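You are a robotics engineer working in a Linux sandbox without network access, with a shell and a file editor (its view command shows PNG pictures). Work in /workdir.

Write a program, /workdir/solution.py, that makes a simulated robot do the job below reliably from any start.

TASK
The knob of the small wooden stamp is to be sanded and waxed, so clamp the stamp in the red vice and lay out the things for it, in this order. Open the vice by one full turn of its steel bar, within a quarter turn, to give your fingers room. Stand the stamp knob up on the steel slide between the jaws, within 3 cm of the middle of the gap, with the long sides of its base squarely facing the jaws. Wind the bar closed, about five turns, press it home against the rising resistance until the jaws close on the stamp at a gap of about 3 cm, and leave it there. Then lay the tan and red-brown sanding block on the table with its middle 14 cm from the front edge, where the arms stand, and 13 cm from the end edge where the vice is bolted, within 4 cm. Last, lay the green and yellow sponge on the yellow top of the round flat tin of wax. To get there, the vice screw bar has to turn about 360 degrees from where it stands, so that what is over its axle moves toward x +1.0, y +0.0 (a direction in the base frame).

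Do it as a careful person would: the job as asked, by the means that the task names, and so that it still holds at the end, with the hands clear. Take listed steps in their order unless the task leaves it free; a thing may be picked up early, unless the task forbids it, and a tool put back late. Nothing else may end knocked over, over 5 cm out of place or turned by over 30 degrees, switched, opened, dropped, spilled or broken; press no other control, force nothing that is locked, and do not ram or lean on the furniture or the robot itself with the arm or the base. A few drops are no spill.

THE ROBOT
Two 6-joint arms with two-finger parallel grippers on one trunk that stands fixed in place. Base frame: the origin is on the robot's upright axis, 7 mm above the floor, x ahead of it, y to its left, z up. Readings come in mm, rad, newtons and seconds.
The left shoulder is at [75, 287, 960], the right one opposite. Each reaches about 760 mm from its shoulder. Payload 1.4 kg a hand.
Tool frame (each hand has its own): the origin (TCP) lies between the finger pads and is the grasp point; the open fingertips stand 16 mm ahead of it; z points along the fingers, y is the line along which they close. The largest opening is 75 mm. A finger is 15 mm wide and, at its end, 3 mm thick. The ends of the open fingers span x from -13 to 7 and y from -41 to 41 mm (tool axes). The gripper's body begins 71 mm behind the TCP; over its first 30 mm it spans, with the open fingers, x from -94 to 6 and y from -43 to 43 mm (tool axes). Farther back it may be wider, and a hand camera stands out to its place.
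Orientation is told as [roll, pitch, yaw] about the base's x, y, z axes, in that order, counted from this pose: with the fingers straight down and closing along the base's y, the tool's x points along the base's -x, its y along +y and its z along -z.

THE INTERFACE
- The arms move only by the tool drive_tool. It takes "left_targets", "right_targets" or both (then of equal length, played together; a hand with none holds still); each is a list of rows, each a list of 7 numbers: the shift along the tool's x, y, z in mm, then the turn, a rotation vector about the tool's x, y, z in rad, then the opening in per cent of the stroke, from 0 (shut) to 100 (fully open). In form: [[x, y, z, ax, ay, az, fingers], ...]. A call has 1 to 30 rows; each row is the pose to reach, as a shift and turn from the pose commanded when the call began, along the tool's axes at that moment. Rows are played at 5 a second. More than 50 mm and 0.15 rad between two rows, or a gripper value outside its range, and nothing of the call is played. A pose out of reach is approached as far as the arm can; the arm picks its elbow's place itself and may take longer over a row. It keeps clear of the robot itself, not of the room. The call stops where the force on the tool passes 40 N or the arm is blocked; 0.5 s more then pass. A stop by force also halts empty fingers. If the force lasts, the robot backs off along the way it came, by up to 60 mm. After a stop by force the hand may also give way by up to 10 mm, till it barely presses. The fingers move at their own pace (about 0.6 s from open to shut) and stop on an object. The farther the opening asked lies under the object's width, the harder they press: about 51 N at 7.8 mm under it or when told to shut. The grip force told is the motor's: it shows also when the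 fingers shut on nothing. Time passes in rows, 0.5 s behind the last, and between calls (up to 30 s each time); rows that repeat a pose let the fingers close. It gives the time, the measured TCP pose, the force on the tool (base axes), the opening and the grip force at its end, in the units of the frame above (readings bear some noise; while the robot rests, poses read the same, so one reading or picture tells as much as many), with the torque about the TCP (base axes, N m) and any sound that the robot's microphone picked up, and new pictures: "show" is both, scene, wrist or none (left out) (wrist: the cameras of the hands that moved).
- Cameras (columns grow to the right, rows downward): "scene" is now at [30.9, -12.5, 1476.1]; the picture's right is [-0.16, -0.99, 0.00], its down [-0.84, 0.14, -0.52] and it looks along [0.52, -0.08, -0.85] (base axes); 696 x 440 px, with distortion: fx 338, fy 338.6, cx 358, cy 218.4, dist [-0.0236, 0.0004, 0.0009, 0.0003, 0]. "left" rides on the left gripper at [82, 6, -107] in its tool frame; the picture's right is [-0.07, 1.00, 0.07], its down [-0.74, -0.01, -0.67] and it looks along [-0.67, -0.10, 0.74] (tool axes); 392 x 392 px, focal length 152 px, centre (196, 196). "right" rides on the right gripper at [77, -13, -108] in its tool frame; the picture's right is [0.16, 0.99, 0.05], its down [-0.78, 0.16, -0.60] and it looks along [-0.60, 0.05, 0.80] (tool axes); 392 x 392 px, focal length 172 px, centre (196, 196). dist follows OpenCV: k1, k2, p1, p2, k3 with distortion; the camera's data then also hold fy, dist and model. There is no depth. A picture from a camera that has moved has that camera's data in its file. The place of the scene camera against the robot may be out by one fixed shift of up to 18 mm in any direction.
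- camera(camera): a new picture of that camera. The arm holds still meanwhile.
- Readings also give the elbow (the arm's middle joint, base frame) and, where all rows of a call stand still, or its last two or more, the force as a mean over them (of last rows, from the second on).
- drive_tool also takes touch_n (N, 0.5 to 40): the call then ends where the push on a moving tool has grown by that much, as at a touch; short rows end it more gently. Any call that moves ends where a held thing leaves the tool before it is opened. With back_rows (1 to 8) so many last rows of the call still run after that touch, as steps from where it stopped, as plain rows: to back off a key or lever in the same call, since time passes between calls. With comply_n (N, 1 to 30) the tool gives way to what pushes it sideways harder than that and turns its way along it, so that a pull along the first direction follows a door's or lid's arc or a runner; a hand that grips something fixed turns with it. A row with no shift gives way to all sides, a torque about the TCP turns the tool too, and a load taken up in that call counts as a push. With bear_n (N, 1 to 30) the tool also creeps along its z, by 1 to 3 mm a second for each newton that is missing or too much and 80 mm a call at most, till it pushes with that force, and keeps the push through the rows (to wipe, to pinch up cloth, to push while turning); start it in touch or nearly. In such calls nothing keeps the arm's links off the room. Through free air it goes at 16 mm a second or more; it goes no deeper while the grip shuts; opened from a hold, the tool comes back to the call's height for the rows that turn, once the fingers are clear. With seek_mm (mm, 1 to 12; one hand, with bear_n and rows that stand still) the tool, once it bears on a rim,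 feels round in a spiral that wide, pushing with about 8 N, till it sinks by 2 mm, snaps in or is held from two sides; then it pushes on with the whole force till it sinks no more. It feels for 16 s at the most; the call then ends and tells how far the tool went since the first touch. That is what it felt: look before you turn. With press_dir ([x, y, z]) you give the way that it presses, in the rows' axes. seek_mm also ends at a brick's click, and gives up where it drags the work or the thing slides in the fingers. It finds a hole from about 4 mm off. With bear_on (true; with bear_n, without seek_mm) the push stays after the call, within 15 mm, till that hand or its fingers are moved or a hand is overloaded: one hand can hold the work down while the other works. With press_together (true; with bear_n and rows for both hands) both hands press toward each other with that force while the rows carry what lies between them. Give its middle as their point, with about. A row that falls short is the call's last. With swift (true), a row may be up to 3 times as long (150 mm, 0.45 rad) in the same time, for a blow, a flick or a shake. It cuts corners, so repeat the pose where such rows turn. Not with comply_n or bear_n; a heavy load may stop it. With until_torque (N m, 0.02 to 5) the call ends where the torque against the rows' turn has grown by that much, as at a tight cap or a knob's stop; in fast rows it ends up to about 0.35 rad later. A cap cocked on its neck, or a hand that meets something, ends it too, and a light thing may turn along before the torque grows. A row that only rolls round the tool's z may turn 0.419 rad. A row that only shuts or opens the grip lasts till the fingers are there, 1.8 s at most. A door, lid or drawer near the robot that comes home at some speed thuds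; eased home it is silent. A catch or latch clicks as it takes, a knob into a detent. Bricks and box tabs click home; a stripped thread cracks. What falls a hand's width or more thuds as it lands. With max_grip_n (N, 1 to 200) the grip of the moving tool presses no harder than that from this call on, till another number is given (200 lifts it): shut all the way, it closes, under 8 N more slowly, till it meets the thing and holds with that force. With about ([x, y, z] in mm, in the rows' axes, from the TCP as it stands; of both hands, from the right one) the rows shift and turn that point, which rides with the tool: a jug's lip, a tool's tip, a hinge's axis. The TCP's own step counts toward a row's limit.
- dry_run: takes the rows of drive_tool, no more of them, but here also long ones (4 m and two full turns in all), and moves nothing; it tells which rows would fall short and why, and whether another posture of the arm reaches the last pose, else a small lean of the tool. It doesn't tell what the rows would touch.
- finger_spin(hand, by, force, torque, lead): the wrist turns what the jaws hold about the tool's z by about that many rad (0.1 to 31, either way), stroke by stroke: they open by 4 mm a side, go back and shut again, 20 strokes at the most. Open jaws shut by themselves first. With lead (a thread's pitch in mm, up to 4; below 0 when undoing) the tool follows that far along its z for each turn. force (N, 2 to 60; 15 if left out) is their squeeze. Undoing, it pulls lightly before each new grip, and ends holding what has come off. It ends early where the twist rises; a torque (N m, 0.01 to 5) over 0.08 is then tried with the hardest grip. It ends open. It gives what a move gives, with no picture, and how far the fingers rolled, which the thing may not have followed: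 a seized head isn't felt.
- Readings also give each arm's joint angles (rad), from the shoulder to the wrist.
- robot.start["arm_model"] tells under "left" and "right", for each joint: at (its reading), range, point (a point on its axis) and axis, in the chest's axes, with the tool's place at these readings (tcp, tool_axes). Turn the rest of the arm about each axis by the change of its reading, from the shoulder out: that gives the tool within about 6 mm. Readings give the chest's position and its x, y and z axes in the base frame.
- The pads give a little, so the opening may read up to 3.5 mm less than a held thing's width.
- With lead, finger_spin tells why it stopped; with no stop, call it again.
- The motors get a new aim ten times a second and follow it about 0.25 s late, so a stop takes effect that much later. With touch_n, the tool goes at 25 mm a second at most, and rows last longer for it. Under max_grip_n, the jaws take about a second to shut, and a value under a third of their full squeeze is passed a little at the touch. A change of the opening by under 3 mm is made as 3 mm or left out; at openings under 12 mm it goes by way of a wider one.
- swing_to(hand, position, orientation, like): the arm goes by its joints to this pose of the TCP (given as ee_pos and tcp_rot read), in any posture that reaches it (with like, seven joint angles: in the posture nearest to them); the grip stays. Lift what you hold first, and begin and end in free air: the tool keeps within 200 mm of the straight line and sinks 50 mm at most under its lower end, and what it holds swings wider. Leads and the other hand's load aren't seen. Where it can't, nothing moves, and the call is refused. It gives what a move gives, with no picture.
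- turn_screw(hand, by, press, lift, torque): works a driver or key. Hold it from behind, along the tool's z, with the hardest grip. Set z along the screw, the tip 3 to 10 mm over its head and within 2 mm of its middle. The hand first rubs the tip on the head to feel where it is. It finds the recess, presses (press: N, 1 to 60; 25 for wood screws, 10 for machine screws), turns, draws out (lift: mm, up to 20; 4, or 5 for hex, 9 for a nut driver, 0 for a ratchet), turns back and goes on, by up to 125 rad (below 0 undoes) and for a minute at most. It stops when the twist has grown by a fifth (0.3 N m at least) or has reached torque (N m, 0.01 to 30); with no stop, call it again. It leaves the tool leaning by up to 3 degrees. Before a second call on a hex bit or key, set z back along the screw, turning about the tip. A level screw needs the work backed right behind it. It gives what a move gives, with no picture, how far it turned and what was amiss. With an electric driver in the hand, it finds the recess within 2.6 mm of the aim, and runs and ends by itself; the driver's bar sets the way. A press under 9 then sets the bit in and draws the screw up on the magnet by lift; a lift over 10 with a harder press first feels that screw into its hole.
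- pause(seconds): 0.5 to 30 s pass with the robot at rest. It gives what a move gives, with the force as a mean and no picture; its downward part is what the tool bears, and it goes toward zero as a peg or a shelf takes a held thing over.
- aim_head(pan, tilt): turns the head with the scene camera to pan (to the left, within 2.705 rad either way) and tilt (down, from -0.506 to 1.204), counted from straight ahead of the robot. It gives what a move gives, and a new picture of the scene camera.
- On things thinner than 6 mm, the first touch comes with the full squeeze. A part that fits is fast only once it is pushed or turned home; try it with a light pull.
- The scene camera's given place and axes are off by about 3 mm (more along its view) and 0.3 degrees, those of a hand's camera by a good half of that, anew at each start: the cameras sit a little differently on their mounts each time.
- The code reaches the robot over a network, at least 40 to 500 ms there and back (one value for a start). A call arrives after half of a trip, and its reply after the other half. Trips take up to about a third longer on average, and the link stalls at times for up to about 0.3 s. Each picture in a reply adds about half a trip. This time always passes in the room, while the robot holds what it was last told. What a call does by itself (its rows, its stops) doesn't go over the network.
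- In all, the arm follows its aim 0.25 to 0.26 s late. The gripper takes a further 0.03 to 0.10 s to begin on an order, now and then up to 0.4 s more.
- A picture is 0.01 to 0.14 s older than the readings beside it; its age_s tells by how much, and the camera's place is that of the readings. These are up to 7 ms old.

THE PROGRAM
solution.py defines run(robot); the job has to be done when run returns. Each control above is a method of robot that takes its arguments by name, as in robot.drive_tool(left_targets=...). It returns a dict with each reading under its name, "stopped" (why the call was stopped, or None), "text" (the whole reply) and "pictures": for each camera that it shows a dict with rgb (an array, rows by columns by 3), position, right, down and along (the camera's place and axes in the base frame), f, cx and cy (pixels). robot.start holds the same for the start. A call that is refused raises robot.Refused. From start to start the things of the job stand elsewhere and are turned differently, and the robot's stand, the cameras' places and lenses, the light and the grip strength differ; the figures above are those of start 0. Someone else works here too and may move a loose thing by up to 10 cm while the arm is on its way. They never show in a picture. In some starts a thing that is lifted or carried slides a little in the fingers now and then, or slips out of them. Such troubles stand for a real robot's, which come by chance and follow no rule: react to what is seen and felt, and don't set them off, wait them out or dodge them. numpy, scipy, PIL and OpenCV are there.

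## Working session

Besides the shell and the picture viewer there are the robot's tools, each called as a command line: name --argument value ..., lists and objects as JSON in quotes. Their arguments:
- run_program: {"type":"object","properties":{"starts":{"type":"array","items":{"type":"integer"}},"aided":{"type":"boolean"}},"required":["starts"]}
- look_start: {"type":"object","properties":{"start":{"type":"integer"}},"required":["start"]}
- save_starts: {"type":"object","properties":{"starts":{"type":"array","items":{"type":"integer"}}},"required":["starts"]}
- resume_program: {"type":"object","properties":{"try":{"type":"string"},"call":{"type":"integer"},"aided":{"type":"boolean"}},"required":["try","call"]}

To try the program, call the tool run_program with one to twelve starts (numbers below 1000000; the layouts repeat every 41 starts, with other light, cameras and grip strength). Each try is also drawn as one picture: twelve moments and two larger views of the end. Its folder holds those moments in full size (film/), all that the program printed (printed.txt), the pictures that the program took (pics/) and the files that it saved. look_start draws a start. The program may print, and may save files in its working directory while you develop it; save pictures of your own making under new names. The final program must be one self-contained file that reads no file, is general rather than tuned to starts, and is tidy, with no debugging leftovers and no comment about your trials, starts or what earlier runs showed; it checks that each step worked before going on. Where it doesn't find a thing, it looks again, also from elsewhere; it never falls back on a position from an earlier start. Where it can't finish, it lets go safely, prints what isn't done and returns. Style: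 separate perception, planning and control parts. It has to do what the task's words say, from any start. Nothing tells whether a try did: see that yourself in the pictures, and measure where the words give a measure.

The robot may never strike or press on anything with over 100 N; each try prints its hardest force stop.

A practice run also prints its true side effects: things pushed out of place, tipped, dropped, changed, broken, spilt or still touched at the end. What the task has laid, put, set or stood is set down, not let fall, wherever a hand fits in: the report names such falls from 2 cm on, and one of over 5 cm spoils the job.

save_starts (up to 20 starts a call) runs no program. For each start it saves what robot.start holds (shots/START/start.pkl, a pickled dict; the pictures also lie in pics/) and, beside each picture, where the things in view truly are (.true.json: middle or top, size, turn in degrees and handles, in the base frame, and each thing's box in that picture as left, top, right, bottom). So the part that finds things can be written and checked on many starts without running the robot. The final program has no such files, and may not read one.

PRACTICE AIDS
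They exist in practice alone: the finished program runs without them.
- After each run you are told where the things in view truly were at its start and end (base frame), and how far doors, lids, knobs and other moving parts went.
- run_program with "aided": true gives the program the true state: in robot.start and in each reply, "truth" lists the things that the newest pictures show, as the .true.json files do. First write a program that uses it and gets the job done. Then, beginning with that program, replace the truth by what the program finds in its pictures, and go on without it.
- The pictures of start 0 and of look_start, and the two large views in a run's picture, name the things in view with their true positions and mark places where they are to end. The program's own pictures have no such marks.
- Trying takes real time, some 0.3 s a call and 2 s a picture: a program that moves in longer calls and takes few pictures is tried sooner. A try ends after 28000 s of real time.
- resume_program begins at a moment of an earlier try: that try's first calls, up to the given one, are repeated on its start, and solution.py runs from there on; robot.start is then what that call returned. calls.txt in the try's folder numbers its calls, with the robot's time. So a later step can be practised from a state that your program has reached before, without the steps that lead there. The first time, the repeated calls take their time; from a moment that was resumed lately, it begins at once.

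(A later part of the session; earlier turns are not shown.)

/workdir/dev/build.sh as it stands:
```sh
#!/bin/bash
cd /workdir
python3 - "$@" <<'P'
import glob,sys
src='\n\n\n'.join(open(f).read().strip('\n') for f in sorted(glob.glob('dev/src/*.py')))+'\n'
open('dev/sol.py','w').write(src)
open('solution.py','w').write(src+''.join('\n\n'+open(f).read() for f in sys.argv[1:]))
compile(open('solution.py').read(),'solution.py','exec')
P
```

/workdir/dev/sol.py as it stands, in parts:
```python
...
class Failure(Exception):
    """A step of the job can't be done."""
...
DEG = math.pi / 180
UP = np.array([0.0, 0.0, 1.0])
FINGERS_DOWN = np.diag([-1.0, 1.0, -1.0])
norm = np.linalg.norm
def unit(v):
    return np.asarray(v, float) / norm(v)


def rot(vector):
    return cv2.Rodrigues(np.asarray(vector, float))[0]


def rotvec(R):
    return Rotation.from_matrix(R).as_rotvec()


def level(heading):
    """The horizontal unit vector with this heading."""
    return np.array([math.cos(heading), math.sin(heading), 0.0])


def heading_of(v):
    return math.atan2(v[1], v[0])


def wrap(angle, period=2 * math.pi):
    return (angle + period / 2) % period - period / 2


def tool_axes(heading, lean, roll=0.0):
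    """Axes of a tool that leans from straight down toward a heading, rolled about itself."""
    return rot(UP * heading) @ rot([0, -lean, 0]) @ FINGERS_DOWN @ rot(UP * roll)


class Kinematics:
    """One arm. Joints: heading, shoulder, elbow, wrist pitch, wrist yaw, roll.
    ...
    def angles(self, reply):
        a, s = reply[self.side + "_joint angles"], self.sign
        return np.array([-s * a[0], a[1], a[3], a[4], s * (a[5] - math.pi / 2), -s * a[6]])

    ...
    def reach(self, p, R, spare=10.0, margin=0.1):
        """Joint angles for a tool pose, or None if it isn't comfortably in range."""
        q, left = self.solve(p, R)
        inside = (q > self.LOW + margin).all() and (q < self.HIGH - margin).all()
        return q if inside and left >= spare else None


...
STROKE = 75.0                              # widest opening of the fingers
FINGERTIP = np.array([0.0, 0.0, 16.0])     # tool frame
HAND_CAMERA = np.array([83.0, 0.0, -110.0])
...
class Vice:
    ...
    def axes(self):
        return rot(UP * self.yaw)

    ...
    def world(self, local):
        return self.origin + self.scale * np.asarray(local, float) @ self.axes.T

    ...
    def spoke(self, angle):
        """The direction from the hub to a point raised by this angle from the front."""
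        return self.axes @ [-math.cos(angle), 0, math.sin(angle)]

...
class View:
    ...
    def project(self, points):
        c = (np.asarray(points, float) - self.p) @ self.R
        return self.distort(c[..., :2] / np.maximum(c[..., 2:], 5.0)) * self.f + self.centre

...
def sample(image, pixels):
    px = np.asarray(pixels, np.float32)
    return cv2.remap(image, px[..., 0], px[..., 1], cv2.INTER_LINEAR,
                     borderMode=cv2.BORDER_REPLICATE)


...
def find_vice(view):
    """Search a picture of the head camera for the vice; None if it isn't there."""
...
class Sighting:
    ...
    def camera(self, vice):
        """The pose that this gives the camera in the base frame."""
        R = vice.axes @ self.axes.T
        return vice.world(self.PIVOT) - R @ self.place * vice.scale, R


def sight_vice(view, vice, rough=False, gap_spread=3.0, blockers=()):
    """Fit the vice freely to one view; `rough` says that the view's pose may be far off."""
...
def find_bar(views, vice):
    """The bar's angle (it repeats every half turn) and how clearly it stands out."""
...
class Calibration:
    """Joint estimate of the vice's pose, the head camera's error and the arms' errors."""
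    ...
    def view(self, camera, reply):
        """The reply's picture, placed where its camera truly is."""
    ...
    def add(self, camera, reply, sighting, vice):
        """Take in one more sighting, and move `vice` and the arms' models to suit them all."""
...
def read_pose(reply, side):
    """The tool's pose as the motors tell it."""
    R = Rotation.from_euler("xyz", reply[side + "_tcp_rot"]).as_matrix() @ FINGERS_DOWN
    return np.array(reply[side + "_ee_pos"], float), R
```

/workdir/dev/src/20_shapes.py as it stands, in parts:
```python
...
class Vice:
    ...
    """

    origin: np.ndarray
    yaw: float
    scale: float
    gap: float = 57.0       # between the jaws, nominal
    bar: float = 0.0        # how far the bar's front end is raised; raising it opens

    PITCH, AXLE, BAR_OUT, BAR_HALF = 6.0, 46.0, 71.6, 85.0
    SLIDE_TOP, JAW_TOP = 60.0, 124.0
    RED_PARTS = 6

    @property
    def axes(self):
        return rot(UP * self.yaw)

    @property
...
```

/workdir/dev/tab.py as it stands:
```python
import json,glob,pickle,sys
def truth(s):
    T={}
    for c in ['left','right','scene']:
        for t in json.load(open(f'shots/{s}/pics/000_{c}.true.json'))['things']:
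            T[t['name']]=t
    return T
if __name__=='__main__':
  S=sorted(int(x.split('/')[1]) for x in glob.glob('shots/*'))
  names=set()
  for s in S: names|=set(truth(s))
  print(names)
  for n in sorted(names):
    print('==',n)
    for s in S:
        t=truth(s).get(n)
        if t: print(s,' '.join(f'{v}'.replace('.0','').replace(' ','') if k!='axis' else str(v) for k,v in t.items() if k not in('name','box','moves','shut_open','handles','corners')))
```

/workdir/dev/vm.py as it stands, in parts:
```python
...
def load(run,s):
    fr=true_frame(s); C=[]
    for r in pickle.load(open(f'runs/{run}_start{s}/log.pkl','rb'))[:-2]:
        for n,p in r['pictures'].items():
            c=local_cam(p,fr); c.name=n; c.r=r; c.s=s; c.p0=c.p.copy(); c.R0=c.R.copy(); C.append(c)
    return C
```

```bash
cd /workdir; cat > dev/t10.py <<'E'
import sol,pickle,numpy as np,cv2
from vm import *
C=[c for c in pickle.load(open('dev/C2.pkl','rb')) if c.name!='scene']
for c in C: c.L=np.log(c.rgb.astype(np.float32)+15)
def ev(x):
    v,w,a,rr=x; a=np.radians(a); sp=np.array([-np.cos(a),0,np.sin(a)]); P=np.array([0,-56.67-v,w])+np.r_[-70:-20:3,22:70:3][:,None]*sp; t=0
    for c in C:
        s=np.cross(P-c.p,sp); s/=np.linalg.norm(s,axis=1,keepdims=True); px=c.project(P); h=c.project(P+rr*s)-px; n=h/np.linalg.norm(h,axis=1,keepdims=True)
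        for k in(-1,1): t+=np.minimum(np.linalg.norm(sample(c.L,(px+k*(h-.7*n))[None])-sample(c.L,(px+k*(h+.7*n))[None]),axis=-1),.5).sum()
    return -t
from scipy.optimize import minimize
x0=np.array([71.6,46,-20,4]); r=minimize(ev,x0,method='Nelder-Mead',options=dict(initial_simplex=x0+np.vstack([np.zeros(4),np.diag([1.5,1.5,2,.5])]))); print(r.x,r.fun,ev(x0))
E
python3 dev/t10.py
cat > dev/src/50_space.py <<'E'
# ======================================================================================
# Planning: free space and ways through it
# ======================================================================================

def hand_balls(opening):
    """Balls (x, y, z, radius) that cover the hand and its camera, in the tool frame."""
    half = opening / 2
    finger = np.array([(x, half + y, z, r) for x, y, z, r in [
        (5, 1.5, 14, 2), (-9, 1.5, 14, 2), (3, 4, 0, 4), (-21, 3, 0, 3),
        (0, 7, -20, 7), (-18, 7, -20, 7), (-38, 4, -20, 5), (-3, 10, -35, 10),
        (-6, 14, -55, 14), (-38, 14, -55, 14), (-70, 14, -58, 14)]])
    body = [(x, y, -80, 13) for x in (-6, -44, -82) for y in (-38, 0, 38)]
    body += [(-44, 0, -115, 32), (-44, 0, -165, 40), (-95, 0, -165, 35), (25, 0, -112, 7),
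             (50, 0, -112, 7), (*HAND_CAMERA, 22)]
    return np.vstack([finger, finger * [1, -1, 1, 1], body])


class Space:
    """The obstacles, as upright boxes."""

    def __init__(self, boxes=()):
        self.boxes = np.reshape(boxes, (-1, 7))     # middle, half sizes, yaw

    def __add__(self, other):
        return Space(np.vstack([self.boxes, other.boxes]))

    @staticmethod
    def at_vice(vice, spans):
        """Boxes given by their spans along the vice's own axes."""
        return Space([[*vice.world(np.mean(s, 1)), *(np.ptp(s, 1) / 2 * vice.scale), vice.yaw]
                      for s in spans])

    def distances(self, points):
        d = points[:, None] - self.boxes[:, :3]
        c, s = np.cos(self.boxes[:, 6]), np.sin(self.boxes[:, 6])
        d = np.stack([c * d[..., 0] + s * d[..., 1], c * d[..., 1] - s * d[..., 0], d[..., 2]], -1)
        d = np.abs(d) - self.boxes[:, 3:6]
        return (norm(np.maximum(d, 0), axis=2) + np.minimum(d.max(2), 0)).min(1, initial=1e3)

    def hand_room(self, p, R, balls):
        return (self.distances(p + balls[:, :3] @ R.T) - balls[:, 3]).min()

    def arm_room(self, arm, q, balls):
        joints, R = arm.links(q)
        links = np.array([(joints[1] + joints[2]) / 2, joints[2]])
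        return min(self.hand_room(joints[-1], R, balls), self.distances(links).min() - 42)


ROBOT_DECK = Space([[38, 0, 860, 128, 425, 36, 0]])


def vice_space(vice):
    """The vice, with all that its bar can sweep."""
    g = -vice.gap
    return Space.at_vice(vice, [
        [(-85, 85), (-7, 122), (0, 18)], [(-38, 38), (11, 117), (0, 76)],
        [(-38, 38), (11, 48), (0, 124)], [(-71, 71), (0, 26), (98, 124)],
        [(-71, 71), (g - 26, g), (98, 124)], [(-36, 36), (g - 56, g - 8), (29, 124)],
        [(-22, 22), (g - 8, 11), (27, 60)], [(-85, 85), (g - 86, g - 66), (-39, 131)]])


def raised(arm, q, height):
    """A posture with the tool that much higher, drawn in or leaned as far as needed."""
    p, R = arm.pose(q)
    out = level(q[0])
    for back, lean in sorted(itertools.product((0, 20, 50, 90, -40), (0, 0.15, 0.3, 0.6)),
                             key=lambda c: abs(c[0]) + 200 * c[1]):
        found = arm.reach(p + height * UP - back * out, rot(np.cross(out, UP) * lean) @ R, 5, 0.03)
        if found is not None:
            return found
    return q


def plan_route(arm, start, goal, space, balls):
    """Postures to pass through, joint-wise straight, to get to a goal without touching."""
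    def room(a, b):
        n = int(np.abs(b - a).max() / 0.04) + 2
        return min(space.arm_room(arm, q, balls) for q in np.linspace(a, b, n))

    ends = min(space.arm_room(arm, q, balls) for q in (start, goal))
    wanted = min(25.0, ends - 3.0)
    heights = sorted(itertools.product((0, 50, 110, 190), repeat=2), key=sum)
    best, best_room = None, -np.inf
    for tucked, (first, last) in itertools.product((False, True), heights):
        route = [raised(arm, start, first)] if first else []
        if tucked:
            route += [np.array([q[0], 0.0, 1.4, 1.1, 0.0, 0.0]) for q in (start, goal)]
        route += [raised(arm, goal, last), goal] if last else [goal]
        least = min(room(a, b) for a, b in zip([start] + route, route))
        if least >= wanted:
            return route
        if least > best_room:
            best, best_room = route, least
    if best_room < min(5.0, ends - 8.0):
        raise Failure(f"the {arm.side} arm has no clear way")
    return best


def rest_posture(arm, work_heading):
    """Out of the head camera's view of the work, and clear of the other arm."""
    away = 1.2 + max(0.0, arm.sign * work_heading)
    return np.array([arm.sign * min(away, 2.3), 0.15, 1.3, 1.3, 0.0, 0.0])


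def plan_vice_views(arm, vice, space, count):
    """Postures, as unlike as can be, from which the hand's camera sees the whole vice."""
    target, balls = vice.world([0, 0, 60]), hand_balls(0)
    found = []
    for bearing, dip, distance, turn, roll in itertools.product(
            np.arange(-70, 71, 20) * DEG, (25 * DEG, 42 * DEG, 60 * DEG), (210, 270, 340),
            (-20 * DEG, 0, 20 * DEG), (-0.7, 0, 0.7)):
        R = tool_axes(vice.yaw + bearing + turn, math.pi / 2 - dip - 8 * DEG, roll)
        eye = target - distance * (level(vice.yaw + bearing) * math.cos(dip) - UP * math.sin(dip))
        q = arm.reach(eye - R @ HAND_CAMERA, R, 20, 0.25)
        sight = unit(target - eye) @ R
        if (q is not None and q[2] < 2.5 and -0.35 < sight[0] < 0.05
                and space.arm_room(arm, q, balls) > 55):
            found.append(q)
    if not found:
        raise Failure(f"the {arm.side} hand can't get a view of the vice")
    spots = np.array(found) * [3, 2, 2, 1, 1.5, 0.7]
    chosen = [np.argmin(norm(spots - spots.mean(0), axis=1))]
    while len(chosen) < min(count, len(found)):
        chosen.append(np.argmax(norm(spots[:, None] - spots[chosen], axis=2).min(1)))
    return [found[i] for i in chosen]
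E
cat > dev/src/52_crank.py <<'E'
# ======================================================================================
# Planning: pushing the bar round with the shut fingers
# ======================================================================================

class Crank:
    """Fingertip poses about the vice's screw, told by angle, radius and depth.

    The depth is how far the fingertips reach past the middle of the bar. The hand
    lies on its side, so that the fingers' steep backs do the pushing.
    """

    RADIUS, DEPTH, CLEAR = 58.0, 17.0, -32.0
    STEEPEST = 58 * DEG     # between the fingers and the bar's plane

    def __init__(self, arm, vice):
        self.arm, self.vice = arm, vice

    def posture(self, angle, depth, radius=RADIUS):
        """The posture that points as nearly along the screw as the arm's reach allows."""
        vice = self.vice
        crossing = vice.hub + vice.spoke(angle) * radius * vice.scale
        for slant in np.arange(self.STEEPEST, 15 * DEG, -1 * DEG):
            for lean in (88 * DEG, 82 * DEG, 76 * DEG, 70 * DEG):
                R = tool_axes(vice.yaw + slant, lean, math.pi / 2)
                tip = (crossing + R[:, 2] * self.DEPTH / math.sin(slant)
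                       + vice.axes[:, 1] * (depth - self.DEPTH))
                q = self.arm.reach(tip - R @ FINGERTIP, R, 14, 0.3)
                if q is not None and abs(q[4]) < 62 * DEG:
                    return q
        raise Failure("the bar is out of the arm's reach")

    def place(self, q):
        """Angle, radius and depth of the fingers in a posture."""
        vice = self.vice
        p, R = self.arm.pose(q)
        tip, along = (p + R @ FINGERTIP - vice.hub) @ vice.axes, R[:, 2] @ vice.axes
        u, _, w = tip - along * self.DEPTH / along[1]
        return math.atan2(w, -u), math.hypot(u, w) / vice.scale, tip[1]
E
cat > dev/src/70_arm.py <<'E'
# ======================================================================================
# Control: one arm
# ======================================================================================

class Link:
    """The robot, and its newest reply."""

    def __init__(self, robot):
        self.robot, self.reply = robot, robot.start

    def call(self, control, **arguments):
        self.reply = getattr(self.robot, control)(**arguments)
        return self.reply


class Arm:
    """Drives a soft arm: keeps track of what it was told, and corrects by what it reads."""

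    STIFFNESS = np.array([80, 80, 80, 10, 10, 10]) * 1e3    # N mm / rad

    def __init__(self, link, side):
        self.link, self.side = link, side
        self.model, self.motors = Kinematics(side), Kinematics(side)
        self.opening = STROKE
        self.adopt_reading()

    @property
    def q(self):
        return self.model.angles(self.link.reply)

    @property
    def pose(self):
        return self.model.pose(self.q)

    @property
    def width(self):
        return self.link.reply[self.side + "_gripper_width"]

    def adopt_reading(self):
        self.aim, self.told = self.q, read_pose(self.link.reply, self.side)

    def resync(self):
        """In free air, command the pose that is believed to be commanded."""
        p, R = self.told
        turn = Rotation.from_matrix(R @ FINGERS_DOWN).as_euler("xyz")
        try:
            self.link.call("swing_to", hand=self.side, position=p.tolist(),
                           orientation=turn.tolist(),
                           like=list(self.link.reply[self.side + "_joint angles"]))
        except self.link.robot.Refused:
            self.adopt_reading()

    def play(self, postures, step=35.0, **options):
        """Pass through postures, `step` mm a row. False if the robot stopped short."""
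        path, last = [], self.aim
        for q in postures:
            q = np.clip(q, self.model.LOW + 0.01, self.model.HIGH - 0.01)
            fine = [self.motors.pose(x) for x in np.linspace(last, q, 6)]
            rows = 5 * max(max(norm(b[0] - a[0]) / step, norm(rotvec(a[1].T @ b[1])) / 0.125)
                           for a, b in zip(fine, fine[1:]))
            path += list(np.linspace(last, q, int(rows) + 2)[1:])
            last = q
        for i in range(0, len(path), 30):
            p0, R0 = self.told
            poses = [self.motors.pose(q) for q in path[i:i + 30]]
            rows = [np.r_[(p - p0) @ R0, rotvec(R0.T @ R), 100 * self.opening / STROKE].tolist()
                    for p, R in poses]
            reply = self.link.call("drive_tool", **{self.side + "_targets": rows}, **options)
            if reply["stopped"] or "as far as the arm can" in reply["text"]:
                print("DBG stop", reply["stopped"], [l for l in reply["text"].split("\n") if "as far as" in l])
                self.adopt_reading()
                return False
            self.aim, self.told = path[i:i + 30][-1], poses[-1]
        return True

    def grip(self, opening, force=200.0):
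        self.opening = float(np.clip(opening, 0, STROKE))
        self.play([self.aim] * 4, max_grip_n=force)

    def settle(self, goal, tolerance=2.0, tries=4):
        """Lead the aim on until the arm, which trails it, has come to a posture."""
        p, R = self.model.pose(goal)
        for _ in range(tries):
            if norm(self.pose[0] - p) < tolerance and np.abs(goal - self.q)[3:].max() < 0.02:
                break
            lead = np.clip(self.aim - self.q, -0.04, 0.04)
            self.play([goal + lead])
        return norm(self.pose[0] - p)

    def jacobian(self, q, point=FINGERTIP):
        def place(x):
            p, R = self.model.pose(x)
            return p + R @ point
        return np.stack([(place(q + d) - place(q)) * 1e4 for d in np.eye(6) * 1e-4], 1)
E
cat > dev/e5.py <<'E'
import pickle
np.set_printoptions(suppress=True,precision=1,linewidth=200)
def TT(r): return {x['name']:x for x in r.get('truth',[])}
def run(robot):
    link=Link(robot); arms={s:Arm(link,s) for s in('left','right')}; cal=Calibration({s:a.model for s,a in arms.items()})
    pan=robot.start['head pan, tilt'][0]; log=[]
    for a in arms.values():
        a.resync(); a.opening=0; a.play([raised(a.model,a.aim,max(10,1000-a.pose[0][2])),rest_posture(a.model,pan)])
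    r=link.call('camera',camera='scene'); vice=find_vice(cal.view('scene',r))
    d=vice.world([-130,150,0])-r['pictures']['scene']['position']; pan=heading_of(d)
    r=link.call('aim_head',pan=pan,tilt=math.atan2(-d[2],norm(d[:2]))); log.append(r)
    cal.add('scene',r,sight_vice(cal.view('scene',r),vice),vice)
    def space(): return vice_space(vice)+ROBOT_DECK+Space.at_vice(vice,[[(-380,1000),(-10,2000),(-60,0)],[(-250,150),(-10,600),(0,80)],[(150,1000),(-10,2000),(0,300)]])
    def go(a,q): a.play(plan_route(a.model,a.aim,q,space(),hand_balls(a.opening)))
    views=[]
    for s,n in(('left',4),('right',5)):
        a=arms[s]
        for q in plan_vice_views(a.model,vice,space(),n):
            go(a,q); r=link.call('camera',camera=s); log.append(r); g=sight_vice(cal.view(s,r),vice,True)
            if g: cal.add(s,r,g,vice); views.append((s,r))
            print(s,g and round(g.quality,2),end=' ')
        if s=='left': go(a,rest_posture(a.model,pan))
    vice.gap=float(np.median([x[2].gap for x in cal.records]))
    vice.bar,c=find_bar([cal.view(*x) for x in views],vice); print('bar',vice.bar/DEG,c,'gap',vice.gap,'hub err',vice.hub-TT(r)['vice screw bar']['centre'])
    A=arms['right']; K=Crank(A.model,vice)
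    def now(): return TT(link.reply).get('vice screw bar',{}).get('now',0)
    def stroke(sense,turn,verbose):
        a0=vice.bar-sense*33*DEG; a1=vice.bar+sense*(turn-13*DEG); g0=vice.gap
        an=K.place(A.q)[0]
        A.play([K.posture(x,K.CLEAR) for x in np.linspace(an,a0,5)[1:]]); A.settle(K.posture(a0,K.CLEAR),4)
        r=link.call('camera',camera='right'); log.append(r); v=cal.view('right',r); g=sight_vice(v,vice)
        if g: print('sight q %.2f gap %.1f+-%.1f true %.1f'%(g.quality,g.gap,g.gap_error,now()/60),g.camera(vice)[0]-v.p,np.array(find_bar([v],vice))/[DEG,1],wrap(now(),180)); cal.add('right',r,g,vice)
        lead=A.aim-A.q
        A.play([K.posture(a0,K.DEPTH)+lead],step=15)
        for i in range(30):
            an,rad,dep=K.place(A.q); lead=A.aim-A.q
            J=A.jacobian(A.q); F=np.linalg.lstsq(J.T/A.STIFFNESS[:,None],lead,rcond=None)[0]
            if verbose: print('  %4.0f r%3.0f d%3.0f bar %6.1f'%(an/DEG,rad,dep,wrap(now()-an/DEG,180)),'lead',lead/DEG,'Ftrv',np.array([F@vice.spoke(an+sense*np.pi/2),F@vice.spoke(an),F@vice.axes[:,1]]))
            data.append((A.q,A.aim,link.reply['right_wrist_force'],link.reply['right_torque']))
            left=sense*(a1-an)
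            if left<5*DEG: break
            an+=sense*min(left,18*DEG)
            vice.gap=g0+sense*max(0,sense*(an-vice.bar))*6/2/np.pi
            A.play([K.posture(an,K.DEPTH)+lead],step=12)
        vice.gap=g0+sense*turn*6/2/np.pi; vice.bar+=sense*(turn-np.pi)
        A.play([K.posture(an-sense*12*DEG,K.DEPTH),K.posture(an-sense*12*DEG,K.CLEAR)],step=20)
        print('after',now(),wrap(now()-vice.bar/DEG,180),A.q/DEG)
    data=[]
    go(A,K.posture(-50*DEG,-60))
    try:
        stroke(1,135*DEG,0); stroke(1,np.pi,1); stroke(1,45*DEG,0)
        vice.bar+=np.pi
        stroke(-1,95*DEG,0); stroke(-1,np.pi,1); stroke(-1,np.pi,0)
    finally: pickle.dump((log,data),open('log.pkl','wb'))
E
dev/build.sh dev/e5.py
```

```text
[ 73.59022702  48.40197012 -21.04047392   1.44744062] -1538.98779296875 -1017.5932
```

run_program --starts '[0]' --aided true

```text
start 0: the program crashed; ended at 10 s after 5 calls; force stops 0; side effects: none; picture: runs/009_start0/film.png
truly, at the start (base frame, mm): vice screw bar middle [629.0, -172.0, 773.0], turned to 3400.0 degrees (shut 0.0, open 200.0); grade stamp middle [474.0, 54.0, 765.0], turned -44.0 degrees; vice jaw middle [627.0, -101.0, 795.0], slid to 53.5 (shut 0.0, open 76.0); sanding block middle [598.0, 148.0, 743.0], turned 102.0 degrees; right front corner of the table top [397.0, 154.0, 729.0], turned -88.0 degrees; scouring sponge middle [482.0, 204.0, 745.0]; tin of table wax middle [319.0, 289.0, 739.0], turned -86.0 degrees
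truly, at the end (base frame, mm): vice screw bar middle [629.0, -172.0, 773.0], turned to 3400.0 degrees (shut 0.0, open 200.0); grade stamp middle [474.0, 54.0, 765.0], turned -44.0 degrees; vice jaw middle [627.0, -101.0, 795.0], slid to 53.5 (shut 0.0, open 76.0); sanding block middle [598.0, 148.0, 743.0], turned 102.0 degrees; right front corner of the table top [397.0, 154.0, 729.0], turned -88.0 degrees; scouring sponge middle [482.0, 204.0, 745.0]; tin of table wax middle [319.0, 289.0, 739.0], turned -86.0 degrees
truly, parts that move: vice screw bar turns from 0 (shut) to 200 (open) degrees: 3400 at the start, 3400 to 3400 on the way, 3400 at the end; vice jaw slides from 0 (shut) to 76 (open) mm: 53.5 at the start, 53.5 to 53.5 on the way, 53.5 at the end
Traceback (most recent call last):
  File "solution.py", line 891, in run
    r=link.call('camera',camera='scene'); vice=find_vice(cal.view('scene',r))
                                                         ~~~~~~~~^^^^^^^^^^^
  File "solution.py", line 577, in view
    joints, R = arm.links(arm.angles(reply))
                          ~~~~~~~~~~^^^^^^^
  File "solution.py", line 81, in angles
    a, s = reply[self.side + "_joint angles"], self.sign
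           ~~~~~^^^^^^^^^^^^^^^^^^^^^^^^^^^^^
KeyError: 'left_joint angles'
```

```bash
cd /workdir; d=$(ls -d runs/* | tail -1); head -c 2700 $d/printed.txt
```

```text
Traceback (most recent call last):
  File "solution.py", line 891, in run
    r=link.call('camera',camera='scene'); vice=find_vice(cal.view('scene',r))
                                                         ~~~~~~~~^^^^^^^^^^^
  File "solution.py", line 577, in view
    joints, R = arm.links(arm.angles(reply))
                          ~~~~~~~~~~^^^^^^^
  File "solution.py", line 81, in angles
    a, s = reply[self.side + "_joint angles"], self.sign
           ~~~~~^^^^^^^^^^^^^^^^^^^^^^^^^^^^^
KeyError: 'left_joint angles'
```

```bash
cd /workdir; python3 - <<'E'
import re
f='dev/src/70_arm.py'; s=open(f).read()
s=s.replace('"""The robot, and its newest reply."""','"""The robot, and the newest of all that it has replied."""').replace("self.reply = getattr(self.robot, control)(**arguments)","self.reply = {**self.reply, **getattr(self.robot, control)(**arguments)}")
open(f,'w').write(s)
f='dev/src/20_shapes.py'; s=open(f).read()
s=s.replace("6.0, 46.0, 71.6, 85.0","6.0, 46.5, 72.3, 85.0"); open(f,'w').write(s)
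E
dev/build.sh dev/e5.py
```

```text
(no output)
```

run_program --starts '[0]' --aided true

```text
start 0: the program ran to its end; ended at 177 s after 121 calls; force stops 0; side effects: none; picture: runs/010_start0/film.png
truly, at the start (base frame, mm): vice screw bar middle [629.0, -172.0, 773.0], turned to 3400.0 degrees (shut 0.0, open 200.0); grade stamp middle [474.0, 54.0, 765.0], turned -44.0 degrees; vice jaw middle [627.0, -101.0, 795.0], slid to 53.5 (shut 0.0, open 76.0); sanding block middle [598.0, 148.0, 743.0], turned 102.0 degrees; right front corner of the table top [397.0, 154.0, 729.0], turned -88.0 degrees; scouring sponge middle [482.0, 204.0, 745.0]; tin of table wax middle [319.0, 289.0, 739.0], turned -86.0 degrees
truly, at the end (base frame, mm): vice screw bar middle [629.0, -170.0, 773.0], turned to 3298.5 degrees (shut 0.0, open 200.0); grade stamp middle [474.0, 54.0, 765.0], turned -44.0 degrees; vice jaw middle [627.0, -99.0, 795.0], slid to 51.9 (shut 0.0, open 76.0); sanding block middle [598.0, 148.0, 743.0], turned 102.0 degrees; right front corner of the table top [397.0, 154.0, 729.0], turned -88.0 degrees; scouring sponge middle [482.0, 204.0, 745.0]; tin of table wax middle [319.0, 289.0, 739.0], turned -86.0 degrees; disc sander cord middle [893.0, 79.0, 754.0]; disc sander plug middle [922.0, 38.0, 858.0], turned -88.0 degrees
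truly, parts that move: vice screw bar turns from 0 (shut) to 200 (open) degrees: 3400 at the start, 3298.5 to 3755.1 on the way, 3298.5 at the end; vice jaw slides from 0 (shut) to 76 (open) mm: 53.5 at the start, 51.9 to 59.1 on the way, 51.9 at the end; sander switch turns from -22 (shut) to 22 (open) degrees: -22 at the start, -22 to -22 on the way, -22 at the end; sanding disc turns from 0 (shut) to 360 (open) degrees: 0 at the start, 0 to 0 on the way, 0 at the end
 bar    7.0 lead [ 1.3 -1.9 -0.9 -0.8  4.9  0.6] Ftrv [3.7 2.4 2.7]
    21 r 61 d 16 bar   10.5 lead [ 1.4 -2.6 -1.3 -2.1  4.5  0.7] Ftrv [4.8 1.6 3.1]
    35 r 62 d 17 bar   14.4 lead [ 1.5 -2.8 -1.6 -3.   3.6  0.8] Ftrv [5.  1.4 3.8]
    52 r 61 d 17 bar   21.1 lead [ 1.4 -2.6 -1.8 -3.3  3.1  1. ] Ftrv [4.6 2.4 3.7]
    76 r 76 d 23 bar   20.5 lead [ 0.8 -1.  -1.4 -3.3  2.2  0.6] Ftrv [2.7 3.1 2.7]
    92 r 75 d 22 bar   20.6 lead [ 0.4  0.4 -1.8 -2.   0.5  0.3] Ftrv [1.9 1.6 1.8]
   103 r 71 d 21 bar   20.3 lead [ 0.   0.7 -1.  -1.1 -1.2  0.1] Ftrv [2.  0.2 0.8]
after 3722.9 5.900000000000091 [-9.  66.4 71.  -6.3 61.4 50.4]
sight q 0.57 gap 53.8+-1.1 true 62.0 [ 0.3  2.1 -0.9] [-54.    2.1] -57.09999999999991
after 3755.1 -6.900000000000091 [-10.1  73.1  81.6 -25.9  61.3  50.8]
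sight q 0.82 gap 61.6+-0.5 true 62.6 [-0.5 -2.  -0.2] [-24.    2.5] -24.90000000000009
after 3660.5 -6.5 [ -9.2  83.7  63.6 -16.4  61.2  50.5]
sight q 0.70 gap 60.4+-1.8 true 61.0 [ 0.8 -4.7 -2.3] [58.   1.7] 60.5
    98 r 49 d 16 bar  -37.2 lead [ 0.3 -0.4  0.  -0.6 -0.3  0.5] Ftrv [-1.   0.3  0.8]
    79 r 56 d 18 bar  -18.6 lead [ 0.  -1.   0.6 -0.7 -0.4  0.3] Ftrv [-0.8  0.3 -0.1]
    69 r 60 d 15 bar  -14.0 lead [-0.1 -0.6  0.9  0.5  1.1  0.1] Ftrv [ 1.3  1.3 -0.9]
    54 r 58 d 15 bar  -13.6 lead [-0.1 -0.5  0.8  1.8  1.7 -0.3] Ftrv [ 2.4  2.1 -1.4]
    41 r 59 d 16 bar  -13.5 lead [-0.1 -0.2  1.1  1.8  2.1 -0.6] Ftrv [ 2.   2.9 -1.5]
    31 r 63 d 17 bar  -11.3 lead [-0.1  0.8  0.9  1.6  1.2 -0.7] Ftrv [ 1.9  1.8 -0.8]
    20 r 62 d 17 bar   -9.8 lead [-0.1  1.6  0.8  1.3  0.2 -0.6] Ftrv [ 2.   0.9 -0.2]
     6 r 61 d 17 bar  -12.2 lead [-0.1  1.8  0.6  1.8 -1.  -0.7] Ftrv [ 2.9  0.6 -0. ]
    -8 r 59 d 16 bar  -17.4 lead [ 0.   2.   0.5  2.1 -1.9 -0.6] Ftrv [3.7 0.9 0.4]
   -23 r 58 d 16 bar  -21.7 lead [ 0.   2.2  0.2  2.7 -2.1 -0.7] Ftrv [3.8 2.1 0.4]
   -44 r 72 d 16 bar  -19.9 lead [ 0.1  1.4 -0.1  0.9 -1.6 -0.3] Ftrv [2.1 1.4 0.6]
   -59 r 67 d 16 bar  -21.2 lead [ 0.2  1.1 -0.9  0.5 -1.7 -0. ] Ftrv [2.1 1.1 1.1]
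   -76 r 61 d 15 bar  -22.0 lead [ 0.3  0.7 -0.6 -0.4 -1.9  0.1] Ftrv [2.5 1.1 1.5]
   -93 r 57 d 15 bar  -21.1 lead [ 0.3  1.  -0.7 -0.9 -1.6  0.2] Ftrv [2.3 1.4 1.7]
   -98 r 59 d 15 bar  -19.8 lead [ 0.4  1.  -1.1 -0.6 -1.4  0.2] Ftrv [1.9 1.5 1.8]
after 3481.8 -5.199999999999818 [ -8.8  83.7  64.5 -17.1  61.2  50.9]
sight q 0.72 gap 58.7+-1.1 true 58.0 [ 1.4 -5.4 -2.3] [58.   1.7] 61.80000000000018
after 3298.5 -8.5 [ -8.4  83.8  63.1 -16.8  61.   51.5]
```

```bash
cd /workdir; d=$(ls -d runs/* | tail -1); head -c -2000 $d/printed.txt
```

```text
left 0.86 left 0.94 left 0.81 left 0.82 right 0.9 right 0.83 right 0.82 right 0.86 right 0.92 bar -18.0 1.9630606847103158 gap 56.62155539749806 hub err [-3.6 -5.   1.7]
sight q 0.69 gap 52.3+-0.5 true 56.7 [1.7 7.7 1. ] [-20.    2.7] -20.0
after 3544.8 7.800000000000182 [-8.7 66.6 71.2 -7.1 61.  51.2]
sight q 0.57 gap 51.3+-1.0 true 59.1 [ 3.   3.2 -1.8] [-58.    1.6] -55.19999999999982
   -90 r 66 d 17 bar   34.9 lead [ 0.1 -0.1 -0.6  0.2 -0.1  0.1] Ftrv [-0.2  0.1  0.3]
   -72 r 66 d 18 bar   16.5 lead [-0.1 -1.2 -0.  -0.  -0.  -0.1] Ftrv [ 0.2 -0.6 -0.7]
   -57 r 59 d 11 bar   10.1 lead [ 0.2 -1.2 -0.2  0.2  1.6  0.1] Ftrv [ 1.9 -0.7 -0.3]
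   -43 r 58 d 12 bar    9.5 lead [ 0.4 -1.3  0.2 -0.6  2.9  0.6] Ftrv [ 3.  -1.   0.5]
   -25 r 57 d 12 bar    8.0 lead [ 0.7 -1.2  0.1 -0.6  3.6  0.8] Ftrv [3.5 0.  1.3]
    -9 r 57 d 13 bar    7.3 lead [ 1.  -1.4  0.1  0.1  4.1  0.6] Ftrv [3.3 1.7 1.7]
     9 r 59 d 14 bar    7.3 lead [ 1.2 -1.5 -0.   0.6  4.   0.4] Ftrv [2.2 2.5 2.2]
    15 r 61 d 15 bar    7.0 lead [ 1.3 -1.9 -0.9 -0.8  4.9  0.6] Ftrv [3.7 2.4 2.7]
    21 r 61 d 16 bar   10.5 lead [ 1.4 -2.6 -1.3 -2.1  4.5  0.7] Ftrv [4.8 1.6 3.1]
    35 r 62 d 17 bar   14.4 lead [ 1.5 -2.8 -1.6 -3.   3.6  0.8] Ftrv [5.  1.4 3.8]
    52 r 61 d 17 bar   21.1 lead [ 1.4 -2.6 -1.8 -3.3  3.1  1. ] Ftrv [4.6 2.4 3.7]
    76 r 76 d 23 bar   20.5 lead [ 0.8 -1.  -1.4 -3.3  2.2  0.6] Ftrv [2.7 3.1 2.7]
    92 r 75 d 22 bar   20.6 lead [ 0.4  0.4 -1.8 -2.   0.5  0.3] Ftrv [1.9 1.6 1.8]
   103 r 71 
```

```bash
cd /workdir && ls dev dev/src runs | head -100 && wc -l dev/src/*.py && cat dev/build.sh
```

```text
dev:
C.pkl
C2.pkl
arm0.py
build.sh
cam.py
e1.py
e2.py
e3.py
e4.py
e5.py
kin.py
mont.py
sol.py
solid.py
src
t1.py
t10.py
t2.py
t3.py
t4.py
t5.py
t6.py
t7.py
t8.py
t9.py
tab.py
tab.txt
tab2.py
vice.json
vice1.json
vm.py

dev/src:
10_geometry.py
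20_shapes.py
30_vision.py
32_vice.py
50_space.py
52_crank.py
70_arm.py

runs:
002_start1
005_start0
006_start0
007_start2
007_start36
007_start39
008_start2
009_start0
010_start0
  124 dev/src/10_geometry.py
  102 dev/src/20_shapes.py
  190 dev/src/30_vision.py
  195 dev/src/32_vice.py
  125 dev/src/50_space.py
   38 dev/src/52_crank.py
   94 dev/src/70_arm.py
  868 total
#!/bin/bash
cd /workdir
python3 - "$@" <<'P'
import glob,sys
src='\n\n\n'.join(open(f).read().strip('\n') for f in sorted(glob.glob('dev/src/*.py')))+'\n'
open('dev/sol.py','w').write(src)
open('solution.py','w').write(src+''.join('\n\n'+open(f).read() for f in sys.argv[1:]))
compile(open('solution.py').read(),'solution.py','exec')
P
```

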